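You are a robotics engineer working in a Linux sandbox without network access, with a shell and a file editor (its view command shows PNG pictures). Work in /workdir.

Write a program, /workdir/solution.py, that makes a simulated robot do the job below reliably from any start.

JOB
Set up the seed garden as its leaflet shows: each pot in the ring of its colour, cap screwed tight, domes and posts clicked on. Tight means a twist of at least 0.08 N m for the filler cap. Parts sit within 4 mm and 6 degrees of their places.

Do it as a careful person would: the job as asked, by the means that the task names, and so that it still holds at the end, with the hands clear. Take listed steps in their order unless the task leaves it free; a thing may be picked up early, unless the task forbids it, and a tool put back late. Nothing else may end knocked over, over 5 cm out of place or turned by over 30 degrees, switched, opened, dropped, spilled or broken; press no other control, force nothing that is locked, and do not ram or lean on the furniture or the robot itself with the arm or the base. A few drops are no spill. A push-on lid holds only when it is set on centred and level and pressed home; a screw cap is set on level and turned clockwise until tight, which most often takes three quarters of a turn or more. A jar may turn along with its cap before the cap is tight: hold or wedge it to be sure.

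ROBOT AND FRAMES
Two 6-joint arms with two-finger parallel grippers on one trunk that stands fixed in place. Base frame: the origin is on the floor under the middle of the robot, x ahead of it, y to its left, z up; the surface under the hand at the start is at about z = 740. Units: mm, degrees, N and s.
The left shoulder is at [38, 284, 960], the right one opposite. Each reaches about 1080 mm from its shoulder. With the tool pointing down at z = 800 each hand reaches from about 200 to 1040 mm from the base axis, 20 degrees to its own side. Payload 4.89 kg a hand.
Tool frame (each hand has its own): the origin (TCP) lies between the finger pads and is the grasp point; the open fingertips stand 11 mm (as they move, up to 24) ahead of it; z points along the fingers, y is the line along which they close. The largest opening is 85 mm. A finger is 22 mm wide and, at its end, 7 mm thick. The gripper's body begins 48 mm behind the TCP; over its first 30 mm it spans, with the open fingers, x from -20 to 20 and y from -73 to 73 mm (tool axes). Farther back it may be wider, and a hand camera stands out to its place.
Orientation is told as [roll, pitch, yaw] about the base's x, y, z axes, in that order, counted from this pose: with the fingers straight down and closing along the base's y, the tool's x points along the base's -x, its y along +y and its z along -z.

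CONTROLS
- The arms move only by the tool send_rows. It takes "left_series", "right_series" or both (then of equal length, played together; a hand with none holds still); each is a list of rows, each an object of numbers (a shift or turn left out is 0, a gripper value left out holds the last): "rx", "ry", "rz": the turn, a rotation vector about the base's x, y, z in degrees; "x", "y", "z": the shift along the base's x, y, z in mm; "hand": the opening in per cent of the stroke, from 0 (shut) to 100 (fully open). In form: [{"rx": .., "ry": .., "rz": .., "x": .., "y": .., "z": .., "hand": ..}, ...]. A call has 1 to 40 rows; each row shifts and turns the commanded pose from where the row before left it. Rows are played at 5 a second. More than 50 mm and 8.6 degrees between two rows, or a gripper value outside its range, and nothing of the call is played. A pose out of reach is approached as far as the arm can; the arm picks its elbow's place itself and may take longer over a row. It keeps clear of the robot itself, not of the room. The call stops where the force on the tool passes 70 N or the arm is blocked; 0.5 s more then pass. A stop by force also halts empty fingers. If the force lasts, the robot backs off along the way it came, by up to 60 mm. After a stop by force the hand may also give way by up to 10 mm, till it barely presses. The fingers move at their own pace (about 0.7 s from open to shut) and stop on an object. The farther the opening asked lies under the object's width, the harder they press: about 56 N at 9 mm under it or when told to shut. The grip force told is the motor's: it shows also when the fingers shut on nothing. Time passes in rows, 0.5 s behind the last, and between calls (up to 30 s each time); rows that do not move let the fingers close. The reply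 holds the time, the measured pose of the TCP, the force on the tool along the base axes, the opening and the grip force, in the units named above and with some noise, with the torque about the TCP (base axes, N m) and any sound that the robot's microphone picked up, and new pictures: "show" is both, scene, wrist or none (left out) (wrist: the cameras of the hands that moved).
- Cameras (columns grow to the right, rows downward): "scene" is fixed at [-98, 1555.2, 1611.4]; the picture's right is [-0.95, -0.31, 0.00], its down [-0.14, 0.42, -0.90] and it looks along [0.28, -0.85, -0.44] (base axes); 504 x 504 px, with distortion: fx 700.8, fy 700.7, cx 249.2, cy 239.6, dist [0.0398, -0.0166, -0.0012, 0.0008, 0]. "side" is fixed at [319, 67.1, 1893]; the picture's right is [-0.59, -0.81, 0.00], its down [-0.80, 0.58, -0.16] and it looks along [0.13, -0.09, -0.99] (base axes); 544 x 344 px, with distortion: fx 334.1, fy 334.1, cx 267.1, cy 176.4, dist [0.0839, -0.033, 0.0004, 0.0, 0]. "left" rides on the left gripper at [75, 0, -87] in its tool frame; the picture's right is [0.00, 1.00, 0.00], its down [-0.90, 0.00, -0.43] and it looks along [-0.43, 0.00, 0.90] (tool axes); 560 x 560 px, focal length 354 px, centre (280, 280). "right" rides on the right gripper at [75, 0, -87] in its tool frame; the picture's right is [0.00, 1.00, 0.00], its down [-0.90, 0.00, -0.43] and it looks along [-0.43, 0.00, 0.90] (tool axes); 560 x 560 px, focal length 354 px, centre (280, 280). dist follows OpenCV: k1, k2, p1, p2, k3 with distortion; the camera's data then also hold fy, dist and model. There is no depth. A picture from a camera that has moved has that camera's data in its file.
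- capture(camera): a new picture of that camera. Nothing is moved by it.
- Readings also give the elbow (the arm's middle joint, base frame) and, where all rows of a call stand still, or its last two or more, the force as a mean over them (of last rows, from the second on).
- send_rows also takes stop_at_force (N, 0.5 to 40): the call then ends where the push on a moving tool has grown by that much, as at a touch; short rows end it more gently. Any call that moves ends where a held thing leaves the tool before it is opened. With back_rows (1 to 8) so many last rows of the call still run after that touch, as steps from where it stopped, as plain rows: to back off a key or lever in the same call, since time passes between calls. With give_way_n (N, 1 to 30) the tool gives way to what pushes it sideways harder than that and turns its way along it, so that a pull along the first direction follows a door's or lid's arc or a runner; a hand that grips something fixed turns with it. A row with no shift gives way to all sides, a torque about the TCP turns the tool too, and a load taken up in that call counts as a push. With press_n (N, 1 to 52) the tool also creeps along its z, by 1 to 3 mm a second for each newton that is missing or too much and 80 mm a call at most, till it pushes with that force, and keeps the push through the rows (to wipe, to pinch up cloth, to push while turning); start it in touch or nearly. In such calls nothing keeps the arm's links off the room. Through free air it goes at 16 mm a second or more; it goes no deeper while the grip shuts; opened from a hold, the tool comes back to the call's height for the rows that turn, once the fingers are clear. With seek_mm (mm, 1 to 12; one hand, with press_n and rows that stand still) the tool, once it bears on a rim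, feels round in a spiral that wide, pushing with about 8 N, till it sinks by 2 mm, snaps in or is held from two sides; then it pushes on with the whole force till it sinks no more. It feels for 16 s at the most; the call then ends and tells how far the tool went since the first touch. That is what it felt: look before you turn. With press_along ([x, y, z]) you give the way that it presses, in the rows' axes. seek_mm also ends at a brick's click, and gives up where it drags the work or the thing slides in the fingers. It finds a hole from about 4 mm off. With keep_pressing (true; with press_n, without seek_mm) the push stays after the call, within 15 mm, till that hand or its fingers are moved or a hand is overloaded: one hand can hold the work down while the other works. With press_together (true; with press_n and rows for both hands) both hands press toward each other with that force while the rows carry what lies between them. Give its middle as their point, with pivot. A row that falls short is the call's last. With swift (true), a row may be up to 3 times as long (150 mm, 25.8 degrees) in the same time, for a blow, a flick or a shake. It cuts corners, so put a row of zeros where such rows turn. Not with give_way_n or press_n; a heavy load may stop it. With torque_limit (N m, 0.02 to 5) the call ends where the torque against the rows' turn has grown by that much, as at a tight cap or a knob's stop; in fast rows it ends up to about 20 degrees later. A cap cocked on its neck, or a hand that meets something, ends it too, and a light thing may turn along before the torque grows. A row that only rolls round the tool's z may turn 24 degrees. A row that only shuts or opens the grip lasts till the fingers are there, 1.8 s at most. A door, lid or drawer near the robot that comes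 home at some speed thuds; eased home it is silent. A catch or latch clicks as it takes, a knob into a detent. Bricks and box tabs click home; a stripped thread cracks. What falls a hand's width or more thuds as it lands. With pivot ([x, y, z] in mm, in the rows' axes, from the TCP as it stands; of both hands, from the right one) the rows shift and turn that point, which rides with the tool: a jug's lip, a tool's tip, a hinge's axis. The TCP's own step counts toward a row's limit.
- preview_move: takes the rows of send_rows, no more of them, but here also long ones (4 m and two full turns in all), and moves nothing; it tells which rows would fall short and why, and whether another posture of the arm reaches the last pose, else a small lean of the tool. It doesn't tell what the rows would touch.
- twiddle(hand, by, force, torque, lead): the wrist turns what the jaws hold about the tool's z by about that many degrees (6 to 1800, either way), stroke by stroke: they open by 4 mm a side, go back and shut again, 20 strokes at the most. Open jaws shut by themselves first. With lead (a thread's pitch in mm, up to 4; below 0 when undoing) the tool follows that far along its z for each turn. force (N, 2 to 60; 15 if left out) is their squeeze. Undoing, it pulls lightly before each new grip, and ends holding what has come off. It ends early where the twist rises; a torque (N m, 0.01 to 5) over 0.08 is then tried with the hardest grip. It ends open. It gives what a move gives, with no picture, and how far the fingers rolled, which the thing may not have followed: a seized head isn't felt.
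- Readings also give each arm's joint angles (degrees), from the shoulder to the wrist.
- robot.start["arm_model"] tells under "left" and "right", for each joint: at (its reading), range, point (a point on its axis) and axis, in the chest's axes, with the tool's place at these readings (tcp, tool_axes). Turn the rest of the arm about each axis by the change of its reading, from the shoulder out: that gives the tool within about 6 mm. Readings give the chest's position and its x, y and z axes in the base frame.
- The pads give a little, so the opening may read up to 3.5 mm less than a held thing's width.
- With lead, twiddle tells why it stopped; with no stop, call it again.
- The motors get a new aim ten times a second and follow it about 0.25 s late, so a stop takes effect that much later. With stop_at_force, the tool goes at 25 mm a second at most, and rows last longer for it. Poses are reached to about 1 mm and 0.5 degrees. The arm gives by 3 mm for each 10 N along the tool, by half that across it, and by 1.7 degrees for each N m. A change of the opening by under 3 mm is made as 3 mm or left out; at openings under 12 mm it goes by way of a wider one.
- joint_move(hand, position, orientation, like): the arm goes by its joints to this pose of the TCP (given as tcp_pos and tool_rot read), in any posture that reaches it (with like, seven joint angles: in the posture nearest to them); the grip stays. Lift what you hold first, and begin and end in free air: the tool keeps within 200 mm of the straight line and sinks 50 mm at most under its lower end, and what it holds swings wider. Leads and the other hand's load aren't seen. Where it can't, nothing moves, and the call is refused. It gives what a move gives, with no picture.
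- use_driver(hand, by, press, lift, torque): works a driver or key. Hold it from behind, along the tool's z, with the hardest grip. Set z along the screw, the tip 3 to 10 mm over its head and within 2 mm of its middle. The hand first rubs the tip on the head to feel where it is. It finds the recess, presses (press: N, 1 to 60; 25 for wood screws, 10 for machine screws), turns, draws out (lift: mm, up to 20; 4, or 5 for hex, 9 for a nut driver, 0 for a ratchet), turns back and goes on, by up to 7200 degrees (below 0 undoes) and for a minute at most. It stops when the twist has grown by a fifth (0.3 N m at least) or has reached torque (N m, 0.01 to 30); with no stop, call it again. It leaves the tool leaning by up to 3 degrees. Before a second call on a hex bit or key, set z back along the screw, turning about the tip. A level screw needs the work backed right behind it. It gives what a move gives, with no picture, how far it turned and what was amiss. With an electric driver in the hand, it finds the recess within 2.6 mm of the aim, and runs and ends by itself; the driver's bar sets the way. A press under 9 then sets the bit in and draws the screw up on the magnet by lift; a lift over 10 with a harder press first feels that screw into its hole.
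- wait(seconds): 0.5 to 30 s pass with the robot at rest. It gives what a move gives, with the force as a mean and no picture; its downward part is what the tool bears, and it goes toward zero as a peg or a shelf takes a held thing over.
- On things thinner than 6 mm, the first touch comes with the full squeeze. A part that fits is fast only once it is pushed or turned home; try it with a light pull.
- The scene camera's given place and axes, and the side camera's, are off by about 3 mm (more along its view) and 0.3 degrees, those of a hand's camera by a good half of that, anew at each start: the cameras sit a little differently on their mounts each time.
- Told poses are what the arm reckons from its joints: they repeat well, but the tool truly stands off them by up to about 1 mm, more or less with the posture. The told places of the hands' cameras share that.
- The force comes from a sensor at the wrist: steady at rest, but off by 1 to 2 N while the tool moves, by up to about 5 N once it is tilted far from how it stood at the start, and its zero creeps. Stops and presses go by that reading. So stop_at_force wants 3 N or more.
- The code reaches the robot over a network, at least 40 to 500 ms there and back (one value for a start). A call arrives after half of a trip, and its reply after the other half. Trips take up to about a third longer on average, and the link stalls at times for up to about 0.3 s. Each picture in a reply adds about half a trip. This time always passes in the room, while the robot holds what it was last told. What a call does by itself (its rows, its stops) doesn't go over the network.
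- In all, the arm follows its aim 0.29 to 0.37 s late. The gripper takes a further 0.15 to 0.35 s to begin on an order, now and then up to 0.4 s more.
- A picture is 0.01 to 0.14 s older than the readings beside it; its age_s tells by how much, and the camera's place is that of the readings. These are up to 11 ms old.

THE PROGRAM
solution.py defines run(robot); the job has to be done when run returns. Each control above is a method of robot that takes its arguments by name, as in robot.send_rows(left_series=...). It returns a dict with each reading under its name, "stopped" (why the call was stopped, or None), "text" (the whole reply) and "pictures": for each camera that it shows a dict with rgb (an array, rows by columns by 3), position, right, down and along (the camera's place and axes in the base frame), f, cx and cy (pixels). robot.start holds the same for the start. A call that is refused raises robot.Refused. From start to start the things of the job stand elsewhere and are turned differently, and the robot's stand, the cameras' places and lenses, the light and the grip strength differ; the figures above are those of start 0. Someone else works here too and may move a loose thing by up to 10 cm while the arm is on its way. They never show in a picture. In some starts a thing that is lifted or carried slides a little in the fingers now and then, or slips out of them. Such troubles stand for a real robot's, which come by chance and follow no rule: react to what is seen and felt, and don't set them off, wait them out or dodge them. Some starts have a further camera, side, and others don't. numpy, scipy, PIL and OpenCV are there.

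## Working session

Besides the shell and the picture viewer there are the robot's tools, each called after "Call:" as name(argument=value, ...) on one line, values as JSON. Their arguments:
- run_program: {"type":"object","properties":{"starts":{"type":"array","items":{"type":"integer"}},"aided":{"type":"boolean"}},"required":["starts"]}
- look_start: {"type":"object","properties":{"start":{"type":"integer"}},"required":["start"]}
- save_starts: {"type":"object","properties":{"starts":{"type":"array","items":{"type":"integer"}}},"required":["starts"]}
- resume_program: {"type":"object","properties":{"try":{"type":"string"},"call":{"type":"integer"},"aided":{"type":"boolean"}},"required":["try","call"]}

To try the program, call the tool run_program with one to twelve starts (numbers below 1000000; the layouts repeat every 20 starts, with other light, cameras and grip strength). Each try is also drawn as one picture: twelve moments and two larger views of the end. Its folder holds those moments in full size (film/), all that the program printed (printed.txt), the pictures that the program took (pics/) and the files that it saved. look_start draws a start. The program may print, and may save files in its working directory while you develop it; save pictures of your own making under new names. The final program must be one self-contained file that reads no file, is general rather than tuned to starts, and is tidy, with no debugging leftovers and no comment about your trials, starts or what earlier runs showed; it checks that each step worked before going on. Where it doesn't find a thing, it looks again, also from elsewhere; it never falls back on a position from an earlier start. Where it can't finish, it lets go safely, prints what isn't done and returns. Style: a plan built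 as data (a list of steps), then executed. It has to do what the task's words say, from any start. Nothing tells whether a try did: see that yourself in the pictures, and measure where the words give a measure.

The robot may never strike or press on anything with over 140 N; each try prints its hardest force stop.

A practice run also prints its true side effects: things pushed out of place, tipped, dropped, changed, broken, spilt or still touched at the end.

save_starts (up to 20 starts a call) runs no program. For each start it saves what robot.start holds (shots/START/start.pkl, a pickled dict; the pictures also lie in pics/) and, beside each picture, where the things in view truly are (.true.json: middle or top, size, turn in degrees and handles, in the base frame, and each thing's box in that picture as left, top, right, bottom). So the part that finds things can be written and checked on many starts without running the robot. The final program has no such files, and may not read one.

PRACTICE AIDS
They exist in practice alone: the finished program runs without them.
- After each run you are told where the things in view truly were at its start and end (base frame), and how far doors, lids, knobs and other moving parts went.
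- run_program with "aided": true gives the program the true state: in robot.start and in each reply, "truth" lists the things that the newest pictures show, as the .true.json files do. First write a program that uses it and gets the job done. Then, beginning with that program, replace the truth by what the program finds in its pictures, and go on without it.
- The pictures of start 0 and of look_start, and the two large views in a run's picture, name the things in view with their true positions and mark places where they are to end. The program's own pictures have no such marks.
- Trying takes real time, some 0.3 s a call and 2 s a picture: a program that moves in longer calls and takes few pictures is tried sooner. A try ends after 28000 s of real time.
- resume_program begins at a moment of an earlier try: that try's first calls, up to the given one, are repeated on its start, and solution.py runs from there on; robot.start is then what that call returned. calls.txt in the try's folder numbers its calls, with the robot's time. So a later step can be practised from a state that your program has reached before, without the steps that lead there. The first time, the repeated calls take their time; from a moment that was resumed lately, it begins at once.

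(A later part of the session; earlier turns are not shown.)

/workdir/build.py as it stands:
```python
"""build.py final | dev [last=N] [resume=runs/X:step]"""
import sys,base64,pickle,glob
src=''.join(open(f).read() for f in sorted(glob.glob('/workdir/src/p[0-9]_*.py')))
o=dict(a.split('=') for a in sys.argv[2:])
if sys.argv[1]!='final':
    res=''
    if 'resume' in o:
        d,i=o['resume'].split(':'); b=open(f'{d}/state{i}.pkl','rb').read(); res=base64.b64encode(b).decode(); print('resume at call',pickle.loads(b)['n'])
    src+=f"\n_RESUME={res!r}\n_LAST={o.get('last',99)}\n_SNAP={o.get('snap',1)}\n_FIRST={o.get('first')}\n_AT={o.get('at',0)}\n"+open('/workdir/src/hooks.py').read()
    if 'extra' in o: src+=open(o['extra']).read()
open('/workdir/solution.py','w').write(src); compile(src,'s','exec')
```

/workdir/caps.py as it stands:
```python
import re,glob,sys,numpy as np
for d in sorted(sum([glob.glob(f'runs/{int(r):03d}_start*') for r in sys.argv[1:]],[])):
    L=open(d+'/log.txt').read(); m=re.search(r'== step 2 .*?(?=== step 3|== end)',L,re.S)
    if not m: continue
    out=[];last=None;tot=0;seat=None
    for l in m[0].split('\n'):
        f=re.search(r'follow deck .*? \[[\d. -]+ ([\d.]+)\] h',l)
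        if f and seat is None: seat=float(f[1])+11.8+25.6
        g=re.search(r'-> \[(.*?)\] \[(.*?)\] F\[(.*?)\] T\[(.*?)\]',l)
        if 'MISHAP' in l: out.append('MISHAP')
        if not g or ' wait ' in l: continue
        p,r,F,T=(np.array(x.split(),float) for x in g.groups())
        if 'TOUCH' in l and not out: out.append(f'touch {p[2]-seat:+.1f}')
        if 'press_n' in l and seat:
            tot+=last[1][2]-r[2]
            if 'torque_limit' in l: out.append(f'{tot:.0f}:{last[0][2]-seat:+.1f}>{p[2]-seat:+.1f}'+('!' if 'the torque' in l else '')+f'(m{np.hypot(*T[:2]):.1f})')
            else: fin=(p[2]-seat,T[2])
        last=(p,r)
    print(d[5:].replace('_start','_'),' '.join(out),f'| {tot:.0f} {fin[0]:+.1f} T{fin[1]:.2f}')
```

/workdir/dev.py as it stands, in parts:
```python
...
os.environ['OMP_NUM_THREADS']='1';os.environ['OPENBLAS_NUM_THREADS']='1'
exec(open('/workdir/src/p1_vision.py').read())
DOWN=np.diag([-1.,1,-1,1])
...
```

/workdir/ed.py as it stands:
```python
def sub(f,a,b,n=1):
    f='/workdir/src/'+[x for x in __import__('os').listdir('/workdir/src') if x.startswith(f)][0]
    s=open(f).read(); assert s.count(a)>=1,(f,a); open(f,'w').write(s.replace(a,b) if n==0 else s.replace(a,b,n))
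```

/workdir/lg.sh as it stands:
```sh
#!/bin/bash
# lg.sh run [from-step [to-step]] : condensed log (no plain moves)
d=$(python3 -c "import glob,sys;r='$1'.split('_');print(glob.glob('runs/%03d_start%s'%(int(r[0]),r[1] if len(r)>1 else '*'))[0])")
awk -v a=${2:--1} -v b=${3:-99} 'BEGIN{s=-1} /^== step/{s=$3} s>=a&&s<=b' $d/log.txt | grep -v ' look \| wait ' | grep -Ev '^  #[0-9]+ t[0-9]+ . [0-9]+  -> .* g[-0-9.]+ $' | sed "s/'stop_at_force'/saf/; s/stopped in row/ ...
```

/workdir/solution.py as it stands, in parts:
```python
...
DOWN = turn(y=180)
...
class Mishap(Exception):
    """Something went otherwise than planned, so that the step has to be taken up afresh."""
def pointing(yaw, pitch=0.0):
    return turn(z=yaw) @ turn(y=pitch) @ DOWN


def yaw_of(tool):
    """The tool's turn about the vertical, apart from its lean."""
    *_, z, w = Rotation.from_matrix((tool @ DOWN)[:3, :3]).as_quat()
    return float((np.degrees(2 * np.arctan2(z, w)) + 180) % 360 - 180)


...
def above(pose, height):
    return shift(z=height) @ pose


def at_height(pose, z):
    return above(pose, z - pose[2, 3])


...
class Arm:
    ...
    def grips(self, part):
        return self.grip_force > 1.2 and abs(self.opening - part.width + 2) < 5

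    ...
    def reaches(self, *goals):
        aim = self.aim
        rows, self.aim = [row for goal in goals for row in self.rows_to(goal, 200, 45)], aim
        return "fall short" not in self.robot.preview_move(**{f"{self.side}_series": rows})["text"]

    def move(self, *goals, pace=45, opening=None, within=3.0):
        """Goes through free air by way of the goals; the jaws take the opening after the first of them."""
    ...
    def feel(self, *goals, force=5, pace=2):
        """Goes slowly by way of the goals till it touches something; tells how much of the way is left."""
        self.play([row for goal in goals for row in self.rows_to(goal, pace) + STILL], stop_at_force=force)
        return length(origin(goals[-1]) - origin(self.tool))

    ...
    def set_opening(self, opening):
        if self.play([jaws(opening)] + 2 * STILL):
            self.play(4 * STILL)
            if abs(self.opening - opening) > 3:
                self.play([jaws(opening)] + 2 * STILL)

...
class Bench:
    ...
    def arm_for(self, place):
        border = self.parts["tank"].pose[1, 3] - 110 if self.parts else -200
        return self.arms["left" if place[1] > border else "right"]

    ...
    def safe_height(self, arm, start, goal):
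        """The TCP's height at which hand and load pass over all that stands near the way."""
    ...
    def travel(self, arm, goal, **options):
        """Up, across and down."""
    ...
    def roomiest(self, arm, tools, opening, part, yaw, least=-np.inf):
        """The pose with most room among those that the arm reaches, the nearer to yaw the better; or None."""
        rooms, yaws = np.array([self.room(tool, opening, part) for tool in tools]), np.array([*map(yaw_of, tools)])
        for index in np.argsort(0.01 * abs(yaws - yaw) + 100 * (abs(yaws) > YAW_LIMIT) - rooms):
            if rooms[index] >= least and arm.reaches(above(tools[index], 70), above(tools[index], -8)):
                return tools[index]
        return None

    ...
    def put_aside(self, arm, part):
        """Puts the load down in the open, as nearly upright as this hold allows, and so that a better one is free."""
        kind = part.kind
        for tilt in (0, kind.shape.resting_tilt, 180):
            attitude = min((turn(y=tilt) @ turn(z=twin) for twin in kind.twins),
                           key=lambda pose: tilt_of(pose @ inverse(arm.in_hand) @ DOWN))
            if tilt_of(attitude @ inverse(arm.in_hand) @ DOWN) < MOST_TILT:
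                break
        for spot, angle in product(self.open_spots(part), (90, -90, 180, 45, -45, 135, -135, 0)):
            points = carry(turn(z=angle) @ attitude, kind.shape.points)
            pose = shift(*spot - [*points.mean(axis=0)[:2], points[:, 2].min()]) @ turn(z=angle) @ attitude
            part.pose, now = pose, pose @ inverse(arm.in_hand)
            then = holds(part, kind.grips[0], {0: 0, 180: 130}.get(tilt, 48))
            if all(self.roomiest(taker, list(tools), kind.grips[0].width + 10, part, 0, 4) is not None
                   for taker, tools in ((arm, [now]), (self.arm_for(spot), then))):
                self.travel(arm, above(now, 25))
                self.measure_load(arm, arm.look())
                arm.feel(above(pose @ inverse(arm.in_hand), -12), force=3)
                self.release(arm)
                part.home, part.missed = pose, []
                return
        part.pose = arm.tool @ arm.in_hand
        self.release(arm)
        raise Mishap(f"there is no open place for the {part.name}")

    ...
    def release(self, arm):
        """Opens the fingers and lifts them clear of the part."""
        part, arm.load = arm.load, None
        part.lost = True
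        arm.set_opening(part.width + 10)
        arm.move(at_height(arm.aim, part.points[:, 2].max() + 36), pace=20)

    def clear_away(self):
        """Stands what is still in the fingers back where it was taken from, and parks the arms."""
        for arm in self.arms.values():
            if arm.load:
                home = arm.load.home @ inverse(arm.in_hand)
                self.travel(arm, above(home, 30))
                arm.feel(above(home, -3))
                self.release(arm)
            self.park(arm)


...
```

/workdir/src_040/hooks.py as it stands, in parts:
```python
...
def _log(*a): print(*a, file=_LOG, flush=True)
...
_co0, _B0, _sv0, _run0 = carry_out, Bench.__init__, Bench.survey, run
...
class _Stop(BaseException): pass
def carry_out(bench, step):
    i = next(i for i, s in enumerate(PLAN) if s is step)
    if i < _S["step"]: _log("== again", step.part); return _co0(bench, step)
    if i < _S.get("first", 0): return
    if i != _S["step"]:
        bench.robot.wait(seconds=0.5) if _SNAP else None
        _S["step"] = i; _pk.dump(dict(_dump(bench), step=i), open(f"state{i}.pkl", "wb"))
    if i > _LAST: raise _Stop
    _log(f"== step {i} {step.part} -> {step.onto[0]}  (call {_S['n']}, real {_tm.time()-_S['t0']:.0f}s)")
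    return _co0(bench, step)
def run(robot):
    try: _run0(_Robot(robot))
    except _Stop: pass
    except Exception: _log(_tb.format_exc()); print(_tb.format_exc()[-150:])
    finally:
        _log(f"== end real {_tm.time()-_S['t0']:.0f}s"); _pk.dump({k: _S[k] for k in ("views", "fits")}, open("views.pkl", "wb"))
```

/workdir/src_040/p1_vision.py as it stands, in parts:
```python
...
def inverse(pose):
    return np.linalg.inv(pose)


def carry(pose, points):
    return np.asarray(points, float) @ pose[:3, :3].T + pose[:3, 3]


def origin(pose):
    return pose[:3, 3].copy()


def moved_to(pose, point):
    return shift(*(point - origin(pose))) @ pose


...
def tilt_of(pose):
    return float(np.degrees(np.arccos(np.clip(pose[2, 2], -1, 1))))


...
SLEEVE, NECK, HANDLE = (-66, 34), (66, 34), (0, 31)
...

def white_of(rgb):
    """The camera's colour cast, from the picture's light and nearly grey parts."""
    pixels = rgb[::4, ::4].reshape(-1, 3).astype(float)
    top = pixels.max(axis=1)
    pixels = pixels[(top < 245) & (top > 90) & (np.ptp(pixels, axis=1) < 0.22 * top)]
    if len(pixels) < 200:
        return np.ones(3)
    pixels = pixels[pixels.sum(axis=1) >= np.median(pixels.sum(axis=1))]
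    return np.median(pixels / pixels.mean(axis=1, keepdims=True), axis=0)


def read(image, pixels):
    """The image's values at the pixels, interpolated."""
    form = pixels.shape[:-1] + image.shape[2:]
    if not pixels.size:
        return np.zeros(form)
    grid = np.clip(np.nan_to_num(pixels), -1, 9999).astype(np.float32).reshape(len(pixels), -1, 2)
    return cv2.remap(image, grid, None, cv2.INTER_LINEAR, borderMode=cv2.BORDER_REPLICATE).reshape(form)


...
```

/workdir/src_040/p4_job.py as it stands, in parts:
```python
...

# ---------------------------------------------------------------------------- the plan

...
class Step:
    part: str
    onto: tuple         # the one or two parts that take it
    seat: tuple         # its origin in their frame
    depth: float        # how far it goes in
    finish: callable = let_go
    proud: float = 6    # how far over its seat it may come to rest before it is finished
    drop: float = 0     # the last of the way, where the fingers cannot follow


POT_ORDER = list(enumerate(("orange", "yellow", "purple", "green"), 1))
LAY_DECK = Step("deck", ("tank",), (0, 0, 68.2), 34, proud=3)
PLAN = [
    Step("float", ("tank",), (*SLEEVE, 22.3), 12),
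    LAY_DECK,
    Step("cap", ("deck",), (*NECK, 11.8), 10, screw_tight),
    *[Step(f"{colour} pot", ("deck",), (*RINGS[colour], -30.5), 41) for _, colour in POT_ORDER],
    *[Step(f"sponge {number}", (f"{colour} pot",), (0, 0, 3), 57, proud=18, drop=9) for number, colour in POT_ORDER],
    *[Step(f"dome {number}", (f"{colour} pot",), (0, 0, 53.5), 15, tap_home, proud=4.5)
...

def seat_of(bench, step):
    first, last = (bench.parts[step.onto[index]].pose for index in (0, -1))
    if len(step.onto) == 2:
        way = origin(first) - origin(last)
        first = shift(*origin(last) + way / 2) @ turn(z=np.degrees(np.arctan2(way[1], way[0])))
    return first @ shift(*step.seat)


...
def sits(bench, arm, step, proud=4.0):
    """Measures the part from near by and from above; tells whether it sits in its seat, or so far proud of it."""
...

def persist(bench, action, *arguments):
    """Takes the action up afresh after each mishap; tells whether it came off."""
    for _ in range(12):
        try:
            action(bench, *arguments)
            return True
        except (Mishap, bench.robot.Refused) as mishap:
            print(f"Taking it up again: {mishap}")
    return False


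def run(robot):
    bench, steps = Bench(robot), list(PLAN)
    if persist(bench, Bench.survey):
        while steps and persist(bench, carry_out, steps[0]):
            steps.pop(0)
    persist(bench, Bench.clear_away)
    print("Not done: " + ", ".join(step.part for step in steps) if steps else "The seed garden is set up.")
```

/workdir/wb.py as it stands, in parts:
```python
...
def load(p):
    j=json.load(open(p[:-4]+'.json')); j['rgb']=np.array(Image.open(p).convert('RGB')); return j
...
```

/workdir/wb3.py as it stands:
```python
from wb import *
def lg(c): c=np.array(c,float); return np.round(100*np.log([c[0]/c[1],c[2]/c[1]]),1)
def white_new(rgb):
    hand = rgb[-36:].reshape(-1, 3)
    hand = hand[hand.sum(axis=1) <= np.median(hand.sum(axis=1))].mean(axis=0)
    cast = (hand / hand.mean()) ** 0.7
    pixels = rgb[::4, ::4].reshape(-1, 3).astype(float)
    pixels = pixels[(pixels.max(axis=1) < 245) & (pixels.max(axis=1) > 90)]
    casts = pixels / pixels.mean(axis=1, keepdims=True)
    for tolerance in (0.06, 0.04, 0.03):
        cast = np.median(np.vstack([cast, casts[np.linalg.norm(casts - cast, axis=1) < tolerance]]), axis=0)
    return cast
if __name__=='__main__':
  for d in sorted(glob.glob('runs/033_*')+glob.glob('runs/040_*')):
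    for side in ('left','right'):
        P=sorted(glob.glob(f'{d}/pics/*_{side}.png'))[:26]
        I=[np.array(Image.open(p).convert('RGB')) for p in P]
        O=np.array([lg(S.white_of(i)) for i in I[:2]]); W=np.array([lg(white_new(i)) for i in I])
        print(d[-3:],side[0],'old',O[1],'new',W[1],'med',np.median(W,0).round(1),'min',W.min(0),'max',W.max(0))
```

```bash
cd /workdir && cat > /tmp/e.py <<'E'
import sys; sys.path.insert(0,'/workdir')
from ed import sub
s=open('src/p1_vision.py').read()
a=s.index('def white_of(rgb):'); b=s.index('def read(image')
sub('p1', s[a:b], '''def white_of(rgb):
    """The camera's colour cast: roughly from the black hand at the picture's foot, then from what is light and grey."""
    foot, pixels = rgb[-36:].reshape(-1, 3), rgb[::4, ::4].reshape(-1, 3)
    hand = foot[foot.sum(axis=1) <= np.median(foot.sum(axis=1))].mean(axis=0)
    light = pixels[(pixels.max(axis=1) > 90) & (pixels.max(axis=1) < 245)]
    cast, casts = (hand / hand.mean()) ** 0.7, light / light.mean(axis=1, keepdims=True)
    for tolerance in (0.06, 0.04, 0.03):
        cast = np.median(np.vstack([cast, casts[np.linalg.norm(casts - cast, axis=1) < tolerance]]), axis=0)
    return cast


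''')
sub('p3', '''            if all(self.roomiest(taker, list(tools), kind.grips[0].width + 10, part, 0, 4) is not None
                   for taker, tools in ((arm, [now]), (self.arm_for(spot), then))):
''', '''            if (arm.reaches(at_height(now, self.safe_height(arm, arm.aim, now) + 15))
                    and all(self.roomiest(taker, list(tools), kind.grips[0].width + 10, part, 0, 4) is not None
                            for taker, tools in ((arm, [now]), (self.arm_for(spot), then)))):
''')
sub('p3', '''        """Stands what is still in the fingers back where it was taken from, and parks the arms."""
        for arm in self.arms.values():
            if arm.load:
                home = arm.load.home @ inverse(arm.in_hand)
                self.travel(arm, above(home, 30))
                arm.feel(above(home, -3))
                self.release(arm)
''', '''        """Puts what is still in the fingers down where it was taken from, and parks the arms."""
        for arm in self.arms.values():
            if arm.load:
                tool = arm.load.home @ inverse(arm.in_hand)
                if tilt_of(tool @ DOWN) > 25:
                    tool = moved_to(pointing(yaw_of(arm.aim)), origin(arm.load.home))
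                tool = above(tool, self.level - carry(tool @ arm.in_hand, arm.load.shape.points)[:, 2].min())
                self.travel(arm, above(tool, 50))
                arm.feel(above(tool, -3))
                self.release(arm)
''')
s=open('src/p4_job.py').read()
a=s.index('# ---------------------------------------------------------------------------- the plan'); b=s.index('def seat_of(')
plan=s[a:b]
sub('p4', plan, '# ---------------------------------------------------------------------------- carrying out a step\n\n')
plan=plan.replace('''    drop: float = 0     # the last of the way, where the fingers cannot follow
''','''    drop: float = 0     # the last of the way, where the fingers cannot follow
    action: callable = carry_out
''').replace('''LAY_DECK = Step(''','''SET_FLOAT = Step("float", ("tank",), (*SLEEVE, 22.3), 12)
LAY_DECK = Step(''').replace('''PLAN = [
    Step("float", ("tank",), (*SLEEVE, 22.3), 12),
''','''PLAN = [
    SET_FLOAT,
''').replace('''10, screw_tight),
''','''10, screw_tight),
    replace(SET_FLOAT, action=look_after),
''')
sub('p4', 'def persist(', '''def look_after(bench, step):
    """Makes sure that a part under the deck is still in its seat; else its stem is pinched upright from two sides."""
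    part, arm = bench.parts[step.part], bench.working
    if not sits(bench, arm, step):
        for yaw in (-45, 45):
            bench.travel(arm, moved_to(pointing(yaw), carry(part.seat, [0, 0, part.shape.height + 5])), opening=40)
            arm.set_opening(part.kind.grips[0].width - 2)
            arm.set_opening(40)
        arm.move(above(arm.aim, 50), pace=20)
        raise Mishap(f"the {part.name} had been jolted out of its seat")
    part.fitted = True


'''+plan+'def persist(')
sub('p4','persist(bench, carry_out, steps[0])','persist(bench, steps[0].action, steps[0])')
h=open('src/hooks.py').read()
h=h.replace('''def carry_out(bench, step):
    i = next(i for i, s in enumerate(PLAN) if s is step)
    if i < _S["step"]: _log("== again", step.part); return _co0(bench, step)''','''for _s in PLAN: _s.inner = _s.action
def carry_out(bench, step):
    i = next(i for i, s in enumerate(PLAN) if s is step); _co0 = step.inner
    if i < _S["step"]: _log("== again", step.part); return _co0(bench, step)''').replace('''def run(robot):
    try: _run0''','''for _s in PLAN: _s.action = carry_out
def run(robot):
    try: _run0''')
open('src/hooks.py','w').write(h)
E
python3 /tmp/e.py && python3 build.py final && awk 'length>120' solution.py; python3 - <<'E'
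import sys; sys.argv=['x','solution.py']
from wb3 import *
for p in ('runs/040_start623/pics/018_right.png','runs/040_start611/pics/004_left.png'):
    try: j=load(p); print(S.white_of(j['rgb']),white_new(j['rgb']))
    except Exception as e: print(e)
E
sed -n '/^def look_after/,$p' solution.py; cat x_slip2.py
```

```text
[1.13026052 1.00853242 0.86075949] [1.13026052 1.00853242 0.86075949]
[1.03448276 1.00929368 0.95575221] [1.03448276 1.00929368 0.95575221]
def look_after(bench, step):
    """Makes sure that a part under the deck is still in its seat; else its stem is pinched upright from two sides."""
    part, arm = bench.parts[step.part], bench.working
    if not sits(bench, arm, step):
        for yaw in (-45, 45):
            bench.travel(arm, moved_to(pointing(yaw), carry(part.seat, [0, 0, part.shape.height + 5])), opening=40)
            arm.set_opening(part.kind.grips[0].width - 2)
            arm.set_opening(40)
        arm.move(above(arm.aim, 50), pace=20)
        raise Mishap(f"the {part.name} had been jolted out of its seat")
    part.fitted = True


# ---------------------------------------------------------------------------- the plan

@dataclass(eq=False)
class Step:
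    part: str
    onto: tuple         # the one or two parts that take it
    seat: tuple         # its origin in their frame
    depth: float        # how far it goes in
    finish: callable = let_go
    proud: float = 6    # how far over its seat it may come to rest before it is finished
    drop: float = 0     # the last of the way, where the fingers cannot follow
    action: callable = carry_out


POT_ORDER = list(enumerate(("orange", "yellow", "purple", "green"), 1))
SET_FLOAT = Step("float", ("tank",), (*SLEEVE, 22.3), 12)
LAY_DECK = Step("deck", ("tank",), (0, 0, 68.2), 34, proud=3)
PLAN = [
    SET_FLOAT,
    LAY_DECK,
    Step("cap", ("deck",), (*NECK, 11.8), 10, screw_tight),
    replace(SET_FLOAT, action=look_after),
    *[Step(f"{colour} pot", ("deck",), (*RINGS[colour], -30.5), 41) for _, colour in POT_ORDER],
    *[Step(f"sponge {number}", (f"{colour} pot",), (0, 0, 3), 57, proud=18, drop=9) for number, colour in POT_ORDER],
    *[Step(f"dome {number}", (f"{colour} pot",), (0, 0, 53.5), 15, tap_home, proud=4.5)
      for number, colour in POT_ORDER],
    *[Step(f"post {number}", (f"lug {number}",), (0, 0, 29.5), 14, push_home) for number in (1, 2)],
    Step("lamp bar", ("post 1", "post 2"), (0, 0, 140), 16)]


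def persist(bench, action, *arguments):
    """Takes the action up afresh after each mishap; tells whether it came off."""
    for _ in range(12):
        try:
            action(bench, *arguments)
            return True
        except (Mishap, bench.robot.Refused) as mishap:
            print(f"Taking it up again: {mishap}")
    return False


def run(robot):
    bench, steps = Bench(robot), list(PLAN)
    if persist(bench, Bench.survey):
        while steps and persist(bench, steps[0].action, steps[0]):
            steps.pop(0)
    persist(bench, Bench.clear_away)
    print("Not done: " + ", ".join(step.part for step in steps) if steps else "The seed garden is set up.")

_pl0 = Arm.play
def _pl(self, rows, **o):
    k = _S.get("drop_row")
    if k and self.load and len(rows) > 8 and not o:
        _S["drop_row"] = None; k = min(k, len(rows) - 4); part, self.load = self.load, None
        rows = [dict(r) for r in rows[:k + 2]]; rows[k - 2].update(jaws(part.width + 25))
        _pl0(self, rows, **o); self.aim = self.tool; part.pose = self.tool @ self.in_hand; part.lost = True
        _S["dropped"] = True; _log("DROPPED", part.name, k)
        raise Mishap("practice drop")
    return _pl0(self, rows, **o)
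Arm.play = _pl
def persist(bench, action, *arguments):
    rng = _S.setdefault("rng", np.random.default_rng(7 + int(abs(bench.robot.start["left_tcp_pos"][0] * 10))))
    nm = arguments[0].part if arguments else ""; _S["dropped"] = False; _S["drop_row"] = None; said = []
    if arguments:
        if _S.get("over") or not all(bench.parts[n].fitted for n in arguments[0].onto): return True
        if nm not in ("deck", "cap", "lamp bar") and rng.random() < _P: _S["drop_row"] = int(rng.integers(10, 18))
    for n in range(7):
        try:
            action(bench, *arguments)
            if said: print(nm, "ok", n, "|".join(said[1:] if _S["dropped"] else said))
            return True
        except (Mishap, bench.robot.Refused) as mishap:
            said.append(str(mishap).replace("the " + nm, "")[-26:])
            if len(said) > 3 and said[-1] == said[-2] == said[-3] or "nowhere" in said[-1]: break
        except Exception: _log(_tb.format_exc()); said.append("EXC " + _tb.format_exc()[-80:]); break
    _S["over"] = nm in ("float", "deck", "cap"); _log("FAILED"); print(nm, "FAILED", "|".join(said[1:])); _S["drop_row"] = None
    try: bench.clear_away()
    except Mishap: pass
    return True
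_P = 0.3
```

```bash
cd /workdir && python3 wb.py solution.py && python3 build.py dev snap=0
```

```text
[1.13  1.009 0.861] [[206.6999969482422, 0.23000000417232513, 0.6600000262260437], [205.24000549316406, 0.23000000417232513, 0.6499999761581421], [205.44000244140625, 0.2199999988079071, 0.6700000166893005]]
dome [(1.0, [362.0, -241.0]), (0.98, [438.0, -238.0]), (0.98, [514.0, -234.0]), (0.96, [590.0, -231.0]), (0.0, [348.0, -94.0])]
yellow pot [(0.84, [583.0, -91.0]), (0.0, [507.0, -94.0]), (0.0, [511.0, -165.0]), (0.0, [609.0, -107.0]), (0.0, [451.0, -71.0])]
[1.096 1.012 0.878] [[207.66000366210938, 0.1899999976158142, 0.6299999952316284], [205.8300018310547, 0.1899999976158142, 0.6200000047683716], [206.1300048828125, 0.18000000715255737, 0.6299999952316284]]
dome [(1.0, [362.0, -241.0]), (0.98, [438.0, -238.0]), (0.97, [514.0, -234.0]), (0.97, [590.0, -231.0]), (0.0, [350.0, -179.0])]
yellow pot [(0.85, [583.0, -91.0]), (0.0, [507.0, -94.0]), (0.0, [511.0, -165.0]), (0.0, [609.0, -107.0]), (0.0, [451.0, -71.0])]
```

Call:
run_program(starts=[612,615,623,613], aided=false)

```text
start 612: the program ran to its end; ended at 1613 s after 839 calls; force stops 0; side effects: none; picture: runs/050_start612/film.png
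truly, at the start (base frame, mm): garden tank middle [726.0, 69.0, 787.0], turned -92.0 degrees; level float middle [788.0, 295.0, 790.0], turned -92.0 degrees; grow deck middle [676.0, 415.0, 765.0], turned -2.0 degrees; green net pot middle [697.0, -165.0, 780.0], turned -92.0 degrees; seed sponge middle [543.0, -231.0, 783.0], turned -92.0 degrees; purple net pot middle [545.0, -161.0, 780.0], turned -92.0 degrees; seed sponge middle [619.0, -233.0, 783.0], turned -92.0 degrees; yellow net pot middle [773.0, -168.0, 780.0], turned -92.0 degrees; seed sponge middle [695.0, -235.0, 783.0], turned -92.0 degrees; orange net pot middle [621.0, -163.0, 780.0], turned -92.0 degrees; seed sponge middle [771.0, -238.0, 783.0], turned -92.0 degrees; lamp bar middle [576.0, 73.0, 757.0], turned -92.0 degrees; filler cap middle [568.0, 302.0, 758.0], turned -92.0 degrees; sprouting dome middle [541.0, -301.0, 765.0], turned -92.0 degrees; sprouting dome middle [617.0, -303.0, 765.0], turned -92.0 degrees; sprouting dome middle [693.0, -305.0, 765.0], turned -92.0 degrees
truly, at the end (base frame, mm): garden tank middle [731.0, 67.0, 787.0], turned -89.0 degrees; level float middle [763.0, 134.0, 812.0], turned -156.0 degrees; grow deck middle [732.0, 67.0, 833.0], turned -88.0 degrees; green net pot middle [709.0, 165.0, 817.0], turned -141.0 degrees; seed sponge middle [709.0, 165.0, 823.0], turned -91.0 degrees; purple net pot middle [712.0, 100.0, 817.0], turned -106.0 degrees; seed sponge middle [713.0, 34.0, 823.0], turned -90.0 degrees; yellow net pot middle [714.0, 33.0, 817.0], turned -134.0 degrees; seed sponge middle [715.0, -32.0, 823.0], turned -95.0 degrees; orange net pot middle [716.0, -32.0, 817.0], turned -90.0 degrees; seed sponge middle [711.0, 100.0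, 823.0], turned -94.0 degrees; lamp bar middle [711.0, 67.0, 927.0], turned -88.0 degrees; filler cap middle [768.0, 2.0, 837.0], turned 143.0 degrees; sprouting dome middle [714.0, 33.0, 857.0], turned -90.0 degrees; sprouting dome middle [716.0, -32.0, 857.0], turned -90.0 degrees; sprouting dome middle [709.0, 165.0, 857.0], turned -30.0 degrees
Taking it up again: the cap is not surely tight
Taking it up again: the dome 1 slipped out of the fingers
Taking it up again: the dome 1 had to be brought into the open first
Taking it up again: the dome 1 had to be brought into the open first
Taking it up again: the dome 1 had to be brought into the open first
The seed garden is set up.

start 615: the program ran to its end; ended at 1015 s after 606 calls; force stops 0; side effects: none; picture: runs/050_start615/film.png
truly, at the start (base frame, mm): garden tank middle [511.0, 42.0, 787.0], turned -86.0 degrees; level float middle [549.0, 274.0, 790.0], turned -86.0 degrees; grow deck middle [426.0, 382.0, 765.0], turned 4.0 degrees; green net pot middle [506.0, -194.0, 780.0], turned -86.0 degrees; seed sponge middle [360.0, -275.0, 783.0], turned -86.0 degrees; purple net pot middle [355.0, -205.0, 780.0], turned -86.0 degrees; seed sponge middle [436.0, -269.0, 783.0], turned -86.0 degrees; yellow net pot middle [582.0, -188.0, 780.0], turned -86.0 degrees; seed sponge middle [512.0, -263.0, 783.0], turned -86.0 degrees; orange net pot middle [431.0, -199.0, 780.0], turned -86.0 degrees; seed sponge middle [587.0, -258.0, 783.0], turned -86.0 degrees; lamp bar middle [361.0, 31.0, 757.0], turned -86.0 degrees; filler cap middle [330.0, 258.0, 758.0], turned -86.0 degrees; sprouting dome middle [365.0, -344.0, 765.0], turned -86.0 degrees; sprouting dome middle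 [441.0, -339.0, 765.0], turned -86.0 degrees; sprouting dome middle [517.0, -333.0, 765.0], turned -86.0 degrees
truly, at the end (base frame, mm): garden tank middle [512.0, 42.0, 787.0], turned -86.0 degrees; level float middle [541.0, 111.0, 812.0], turned -127.0 degrees; grow deck middle [512.0, 42.0, 833.0], turned -85.0 degrees; green net pot middle [485.0, 139.0, 817.0], turned -126.0 degrees; seed sponge middle [485.0, 140.0, 823.0], turned -80.0 degrees; purple net pot middle [491.0, 73.0, 817.0], turned -125.0 degrees; seed sponge middle [502.0, -57.0, 823.0], turned -89.0 degrees; yellow net pot middle [496.0, 8.0, 817.0], turned -127.0 degrees; seed sponge middle [495.0, 8.0, 823.0], turned -80.0 degrees; orange net pot middle [501.0, -58.0, 817.0], turned -82.0 degrees; seed sponge middle [490.0, 73.0, 823.0], turned -78.0 degrees; lamp bar middle [492.0, 41.0, 927.0], turned -86.0 degrees; filler cap middle [552.0, -22.0, 837.0], turned 62.0 degrees; sprouting dome middle [501.0, -58.0, 857.0], turned -21.0 degrees; sprouting dome middle [485.0, 139.0, 857.0], turned -81.0 degrees; sprouting dome middle [491.0, 73.0, 857.0], turned 159.0 degrees
Taking it up again: the lamp bar has been moved
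The seed garden is set up.

start 623: the program ran to its end; ended at 986 s after 601 calls; force stops 0; side effects: none; picture: runs/050_start623/film.png
truly, at the start (base frame, mm): garden tank middle [520.0, 144.0, 787.0], turned -87.0 degrees; level float middle [564.0, 374.0, 790.0], turned -87.0 degrees; grow deck middle [444.0, 486.0, 765.0], turned 3.0 degrees; green net pot middle [508.0, -92.0, 780.0], turned -87.0 degrees; seed sponge middle [359.0, -168.0, 783.0], turned -87.0 degrees; purple net pot middle [356.0, -99.0, 780.0], turned -87.0 degrees; seed sponge middle [435.0, -165.0, 783.0], turned -87.0 degrees; yellow net pot middle [584.0, -88.0, 780.0], turned -87.0 degrees; seed sponge middle [511.0, -162.0, 783.0], turned -87.0 degrees; orange net pot middle [432.0, -95.0, 780.0], turned -87.0 degrees; seed sponge middle [587.0, -158.0, 783.0], turned -87.0 degrees; lamp bar middle [370.0, 137.0, 757.0], turned -87.0 degrees; filler cap middle [345.0, 364.0, 758.0], turned -87.0 degrees; sprouting dome middle [363.0, -238.0, 765.0], turned -87.0 degrees; sprouting dome middle [438.0, -235.0, 765.0], turned -87.0 degrees; sprouting dome middle [514.0, -232.0, 765.0], turned -87.0 degrees
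truly, at the end (base frame, mm): garden tank middle [520.0, 144.0, 787.0], turned -87.0 degrees; level float middle [552.0, 211.0, 812.0], turned -131.0 degrees; grow deck middle [522.0, 143.0, 833.0], turned -87.0 degrees; green net pot middle [499.0, 242.0, 817.0], turned -101.0 degrees; seed sponge middle [501.0, 175.0, 823.0], turned -79.0 degrees; purple net pot middle [502.0, 175.0, 817.0], turned -115.0 degrees; seed sponge middle [508.0, 45.0, 823.0], turned -84.0 degrees; yellow net pot middle [504.0, 110.0, 817.0], turned -130.0 degrees; seed sponge middle [498.0, 241.0, 823.0], turned -88.0 degrees; orange net pot middle [508.0, 44.0, 817.0], turned -71.0 degrees; seed sponge middle [504.0, 111.0, 823.0], turned -84.0 degrees; lamp bar middle [501.0, 143.0, 927.0], turned -88.0 degrees; filler cap middle [559.0, 79.0, 837.0], turned 59.0 degrees; sprouting dome middle [508.0, 44.0, 857.0], turned -85.0 degrees; sprouting dome middle [504.0, 110.0, 857.0], turned -85.0 degrees; sprouting dome middle [502.0, 175.0, 857.0], turned -20.0 degrees
Taking it up again: the sponge 3 slipped out of the fingers
The seed garden is set up.

start 613: the program ran to its end; ended at 1050 s after 587 calls; force stops 0; side effects: none; picture: runs/050_start613/film.png
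truly, at the start (base frame, mm): garden tank middle [516.0, 2.0, 787.0], turned -89.0 degrees; level float middle [569.0, 231.0, 790.0], turned -89.0 degrees; grow deck middle [452.0, 347.0, 765.0], turned 1.0 degrees; green net pot middle [497.0, -233.0, 780.0], turned -89.0 degrees; seed sponge middle [346.0, -305.0, 783.0], turned -89.0 degrees; purple net pot middle [345.0, -235.0, 780.0], turned -89.0 degrees; seed sponge middle [422.0, -304.0, 783.0], turned -89.0 degrees; yellow net pot middle [573.0, -232.0, 780.0], turned -89.0 degrees; seed sponge middle [498.0, -303.0, 783.0], turned -89.0 degrees; orange net pot middle [421.0, -234.0, 780.0], turned -89.0 degrees; seed sponge middle [574.0, -302.0, 783.0], turned -89.0 degrees; lamp bar middle [366.0, 1.0, 757.0], turned -89.0 degrees; filler cap middle [349.0, 228.0, 758.0], turned -89.0 degrees; sprouting dome middle [346.0, -375.0, 765.0], turned -89.0 degrees; sprouting dome middle [422.0, -374.0, 765.0], turned -89.0 degrees; sprouting dome middle [498.0, -373.0, 765.0], turned -89.0 degrees
truly, at the end (base frame, mm): garden tank middle [517.0, 2.0, 787.0], turned -89.0 degrees; level float middle [551.0, 69.0, 812.0], turned -44.0 degrees; grow deck middle [519.0, 1.0, 833.0], turned -89.0 degrees; green net pot middle [498.0, 99.0, 817.0], turned -104.0 degrees; seed sponge middle [498.0, 35.0, 823.0], turned -89.0 degrees; purple net pot middle [499.0, 34.0, 817.0], turned -163.0 degrees; seed sponge middle [501.0, -100.0, 823.0], turned -85.0 degrees; yellow net pot middle [501.0, -32.0, 817.0], turned -104.0 degrees; seed sponge middle [501.0, -32.0, 823.0], turned -94.0 degrees; orange net pot middle [501.0, -99.0, 817.0], turned -89.0 degrees; seed sponge middle [497.0, 100.0, 823.0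], turned -88.0 degrees; lamp bar middle [497.0, 1.0, 927.0], turned -89.0 degrees; filler cap middle [554.0, -65.0, 837.0], turned 54.0 degrees; sprouting dome middle [501.0, -99.0, 857.0], turned -59.0 degrees; sprouting dome middle [501.0, -32.0, 857.0], turned -89.0 degrees; sprouting dome middle [499.0, 34.0, 857.0], turned -29.0 degrees
The seed garden is set up.
```

```bash
cd /workdir; grep -h "sits float" runs/050_*/log.txt | cut -c1-120; python3 caps.py 50; W=210 ./lg.sh 50_612 2 2 | tail -42
```

```text
     sits float [55, 52] 0.83 [761.8 133.9 773.5] h-91.9 l0.0 d[0.0 0.2 -0.3] 
     sits float [55] 0.89 [761.8 134.1 773.7] h-91.9 l0.0 d[0.1 0.4 0.0] 
     sits float [251, 248] 0.94 [763.2 133.1 772.7] h-88.4 l0.0 d[0.4 -0.3 -1.0] 
     sits float [251] 0.96 [762.7 133.1 773.7] h-88.4 l0.0 d[-0.0 -0.3 0.0] 
     sits float [55, 52] 0.86 [549.9 69.3 772.1] h-89.4 l0.0 d[0.8 0.4 -1.1] 
     sits float [55] 0.88 [549.9 69.3 773.2] h-89.4 l0.0 d[0.8 0.4 0.0] 
     sits float [177, 174] 0.87 [550.9 68.3 773.3] h-89.0 l0.0 d[-0.5 1.2 0.1] 
     sits float [177] 0.91 [550.9 68.3 773.2] h-89.0 l0.0 d[-0.4 1.2 0.0] 
     sits float [55, 52] 0.87 [541.0 111.2 771.9] h-85.8 l0.0 d[0.2 0.4 -0.9] 
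     sits float [55] 0.83 [541.0 111.2 772.7] h-85.8 l0.0 d[0.2 0.4 0.0] 
     sits float [186, 183] 0.98 [541.5 111.0 772.9] h-85.2 l0.0 d[0.6 0.7 0.1] 
     sits float [186] 0.98 [541.5 111.0 772.7] h-85.2 l0.0 d[0.6 0.7 0.0] 
     sits float [55, 52] 0.85 [551.6 211.1 772.1] h-87.4 l0.0 d[0.1 -0.4 0.0] 
     sits float [55] 0.84 [551.5 211.4 772.1] h-87.4 l0.0 d[0.1 -0.2 0.0] 
     sits float [172, 169] 0.92 [552.1 211.0 772.2] h-87.1 l0.0 d[-0.7 0.1 0.1] 
     sits float [172] 0.92 [552.1 211.0 772.1] h-87.1 l0.0 d[-0.7 0.1 0.0] 
050_612 touch +3.2 124:+3.2>+2.2(m0.1) 284:+1.5>+0.2(m0.2) 389:+2.4>-0.9!(m0.1) MISHAP 435:+1.2>+0.9(m0.1) 509:+3.0>+2.3!(m0.1) | 516 +2.2 T0.08
050_613 touch +2.4 36:+2.4>+2.1(m0.0) 195:+2.7>+1.4(m0.1) 355:+2.8>+1.2(m0.0) 515:+2.7>+1.4(m0.1) 528:+3.2>+3.1!(m0.1) | 531 +3.1 T0.14
050_615 touch +3.3 40:+3.3>+3.0(m0.1) 200:+2.3>+0.7(m0.1) 360:+2.7>+1.0(m0.2) 520:+2.6>+1.5(m0.1) 524:+2.4>+2.4!(m0.1) | 531 +2.3 T0.11
050_623 touch +2.0 36:+2.0>+1.7(m0.1) 196:+3.0>+1.4(m0.0) 356:+2.2>+0.7(m0.1) 516:+2.7>+1.2(m0.1) 528:+3.2>+3.1!(m0.1) | 531 +3.0 T0.09
  #169 t339 l 11 {saf: 6} -> [761.0 65.8 859.2] [-3.4 0.1 -90.6] F[-0.2 -0.5 0.4] T[0.070 -0.030 0.000] w31.7 g0.0 
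  #170 t341 l 3 [0.0] -> [760.9 65.8 859.3] [-3.5 0.1 -90.4] F[-0.7 -0.6 0.4] T[0.070 -0.050 0.070] w12.1 g50.5 
     follow tank [174] 0.83 [730.3 66.4 751.4] h-88.7 l0.0 d[1.2 0.3 0.0] 
     load deck [174] 0.85 [751.9 -25.4 1000.9] h-0.3 l0.3 d[-0.3 0.7 -0.1] in hand [-0.0 -30.1 37.6] [-0.2 -0.2 -0.0]
     load deck [177] 0.86 [730.6 66.6 876.0] h-88.7 l0.5 d[0.0 0.0 0.1] in hand [0.0 -30.0 37.7] [-0.1 -0.3 -0.0]
  #180 t360 l 25 {saf: 5} -> [761.2 66.7 857.3] [0.1 0.2 -88.6] F[-0.9 -0.6 0.7] T[0.100 -0.180 0.010] w12.1 g50.9 row 23: TOUCH
  #181 t362 l 3 [22.0] -> [761.2 66.6 857.4] [0.1 0.2 -88.6] F[-0.7 -0.4 0.7] T[0.010 -0.090 0.000] w22.0 g0.1 
     sits deck [186, 183] 0.95 [731.1 66.3 819.9] h-88.6 l0.0 d[0.9 -0.2 0.3] 
     sits deck [186] 0.98 [731.2 66.2 819.6] h-88.7 l0.0 d[0.9 -0.3 0.0] 
  MISHAP the cap is not surely tight
== step 2 cap -> deck  (call 186, real 610s)
     follow deck [190] 0.99 [731.5 66.0 819.6] h-88.7 l0.0 d[0.3 -0.2 0.0] 
     sits cap [190, 187] 0.91 [766.9 0.7 831.5] h-88.7 l0.0 d[-0.1 -0.1 0.1] 
     sits cap [190] 0.87 [767.0 0.5 831.4] h-88.7 l0.0 d[0.0 -0.2 0.0] 
  #192 t376 l 8 [54.0] -> [766.9 0.7 977.2] [0.1 -0.1 -43.7] F[-0.4 -0.2 0.6] T[0.040 -0.050 0.000] w53.9 g0.0 
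     follow cap [193] 0.85 [766.9 1.1 831.4] h-88.7 l0.0 d[-0.1 0.6 0.0] 
  #195 t383 l 19 {saf: 6} -> [767.0 1.3 889.3] [0.1 -0.1 -43.7] F[0.0 -0.1 0.5] T[-0.010 0.000 0.000] w53.9 g0.0 
     follow cap [193, 196] 0.84 [766.8 1.2 831.4] h-88.7 l0.0 d[-0.1 0.1 0.0] 
  #197 t387 l 10 {saf: 6} -> [767.0 1.3 857.9] [0.1 -0.1 -43.7] F[-0.5 0.1 0.3] T[-0.020 -0.080 0.010] w53.9 g0.1 
  #198 t389 l 3 [22.0] -> [767.1 1.3 858.2] [0.1 -0.1 -43.7] F[-0.1 -0.0 0.6] T[0.010 -0.030 0.000] w33.7 g51.0 
  #202 t396 l 9 {'press_n': 5, 'press_along': [0, 0, -1], 'torque_limit': 0.085} -> [767.0 1.3 857.9] [0.2 -0.1 -79.8] F[-0.5 0.1 3.9] T[0.050 0.020 0.040] w33.7 g50.6 
  #203 t398 l 3 [44.0] -> [767.1 1.5 855.2] [0.1 -0.1 -79.8] F[-0.4 -0.1 1.5] T[0.010 -0.060 0.010] w44.4 g0.0 
     follow deck [205] 0.99 [731.8 66.4 819.6] h-88.7 l0.0 d[0.2 0.4 0.0] 
  #207 t408 l 6 {saf: 6} -> [766.9 1.2 859.7] [-0.1 0.2 82.1] F[-0.5 -0.2 1.1] T[0.030 -0.100 0.010] w44.4 g0.0 
  #208 t410 l 3 [22.0] -> [766.9 1.2 860.0] [-0.1 0.2 82.1] F[-0.5 -0.2 1.3] T[0.010 -0.100 0.010] w33.7 g50.4 
  #212 t419 l 40 {'press_n': 10, 'press_along': [0, 0, -1], 'torque_limit': 0.085} -> [766.9 1.2 859.3] [0.0 0.0 8.1] F[-0.4 0.0 1.0] T[0.010 -0.080 -0.090] w33.7 g50.6 row 19: the torque grew by the amount ask
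  #213 t420 l 2 {'press_n': 12, 'press_along': [0, 0, -1], 'keep_pressing': True} -> [766.8 1.2 859.3] [0.0 0.0 7.1] F[-4.3 1.5 15.4] T[0.080 0.040 0.110] w33.7 g50.6 
  #217 t426 l 2 {'press_n': 12, 'press_along': [0, 0, -1], 'keep_pressing': True} -> [766.9 1.1 859.3] [0.0 -0.1 5.6] F[-2.8 1.4 12.1] T[0.000 0.060 0.110] w33.7 g50.9 
  #221 t431 l 2 {'press_n': 12, 'press_along': [0, 0, -1], 'keep_pressing': True} -> [766.9 1.1 859.3] [0.0 -0.2 4.3] F[-2.6 1.0 11.7] T[0.030 0.060 0.110] w33.7 g50.6 
  #225 t436 l 2 {'press_n': 12, 'press_along': [0, 0, -1], 'keep_pressing': True} -> [767.0 1.1 859.2] [0.0 -0.2 2.8] F[-3.1 0.4 11.5] T[0.110 0.020 0.120] w33.7 g50.3 
  #229 t442 l 2 {'press_n': 12, 'press_along': [0, 0, -1], 'keep_pressing': True} -> [767.0 1.1 859.2] [0.0 -0.2 1.4] F[-1.9 0.9 11.6] T[0.040 0.150 0.140] w33.7 g50.5 
  #233 t448 l 7 {'press_n': 3, 'press_along': [0, 0, -1]} -> [767.3 1.1 859.2] [0.0 0.1 1.1] F[-1.4 0.1 4.3] T[0.070 -0.060 0.080] w33.7 g50.5 
  #234 t450 l 3 [44.0] -> [767.1 1.3 857.8] [0.0 0.1 1.1] F[-0.3 -0.2 1.0] T[0.010 -0.070 0.010] w43.6 g0.1 
== again deck
     follow deck [239] 1.00 [730.9 66.2 819.6] h-88.2 l0.0 d[0.0 -0.4 0.0] 
     sits deck [239, 236] 0.94 [731.0 66.2 819.9] h-88.1 l0.1 d[0.2 -0.0 0.3] 
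     sits deck [239] 1.00 [730.9 66.2 819.6] h-88.2 l0.0 d[0.0 -0.0 0.0] 
     sits deck [243, 240] 0.99 [730.9 66.2 819.6] h-88.2 l0.4 d[0.0 -0.0 -0.0] 
     sits deck [243] 0.99 [731.1 66.1 819.6] h-88.2 l0.0 d[0.3 -0.1 0.0] 
     follow deck [247] 0.99 [731.2 66.1 819.6] h-88.2 l0.0 d[0.1 -0.0 0.0] 
     sits cap [247, 244] 0.89 [767.2 1.2 831.2] h-88.2 l0.0 d[-0.1 -0.0 -0.2] 
     sits cap [247] 0.81 [767.2 1.2 831.4] h-88.2 l0.0 d[-0.1 -0.0 0.0] 
```

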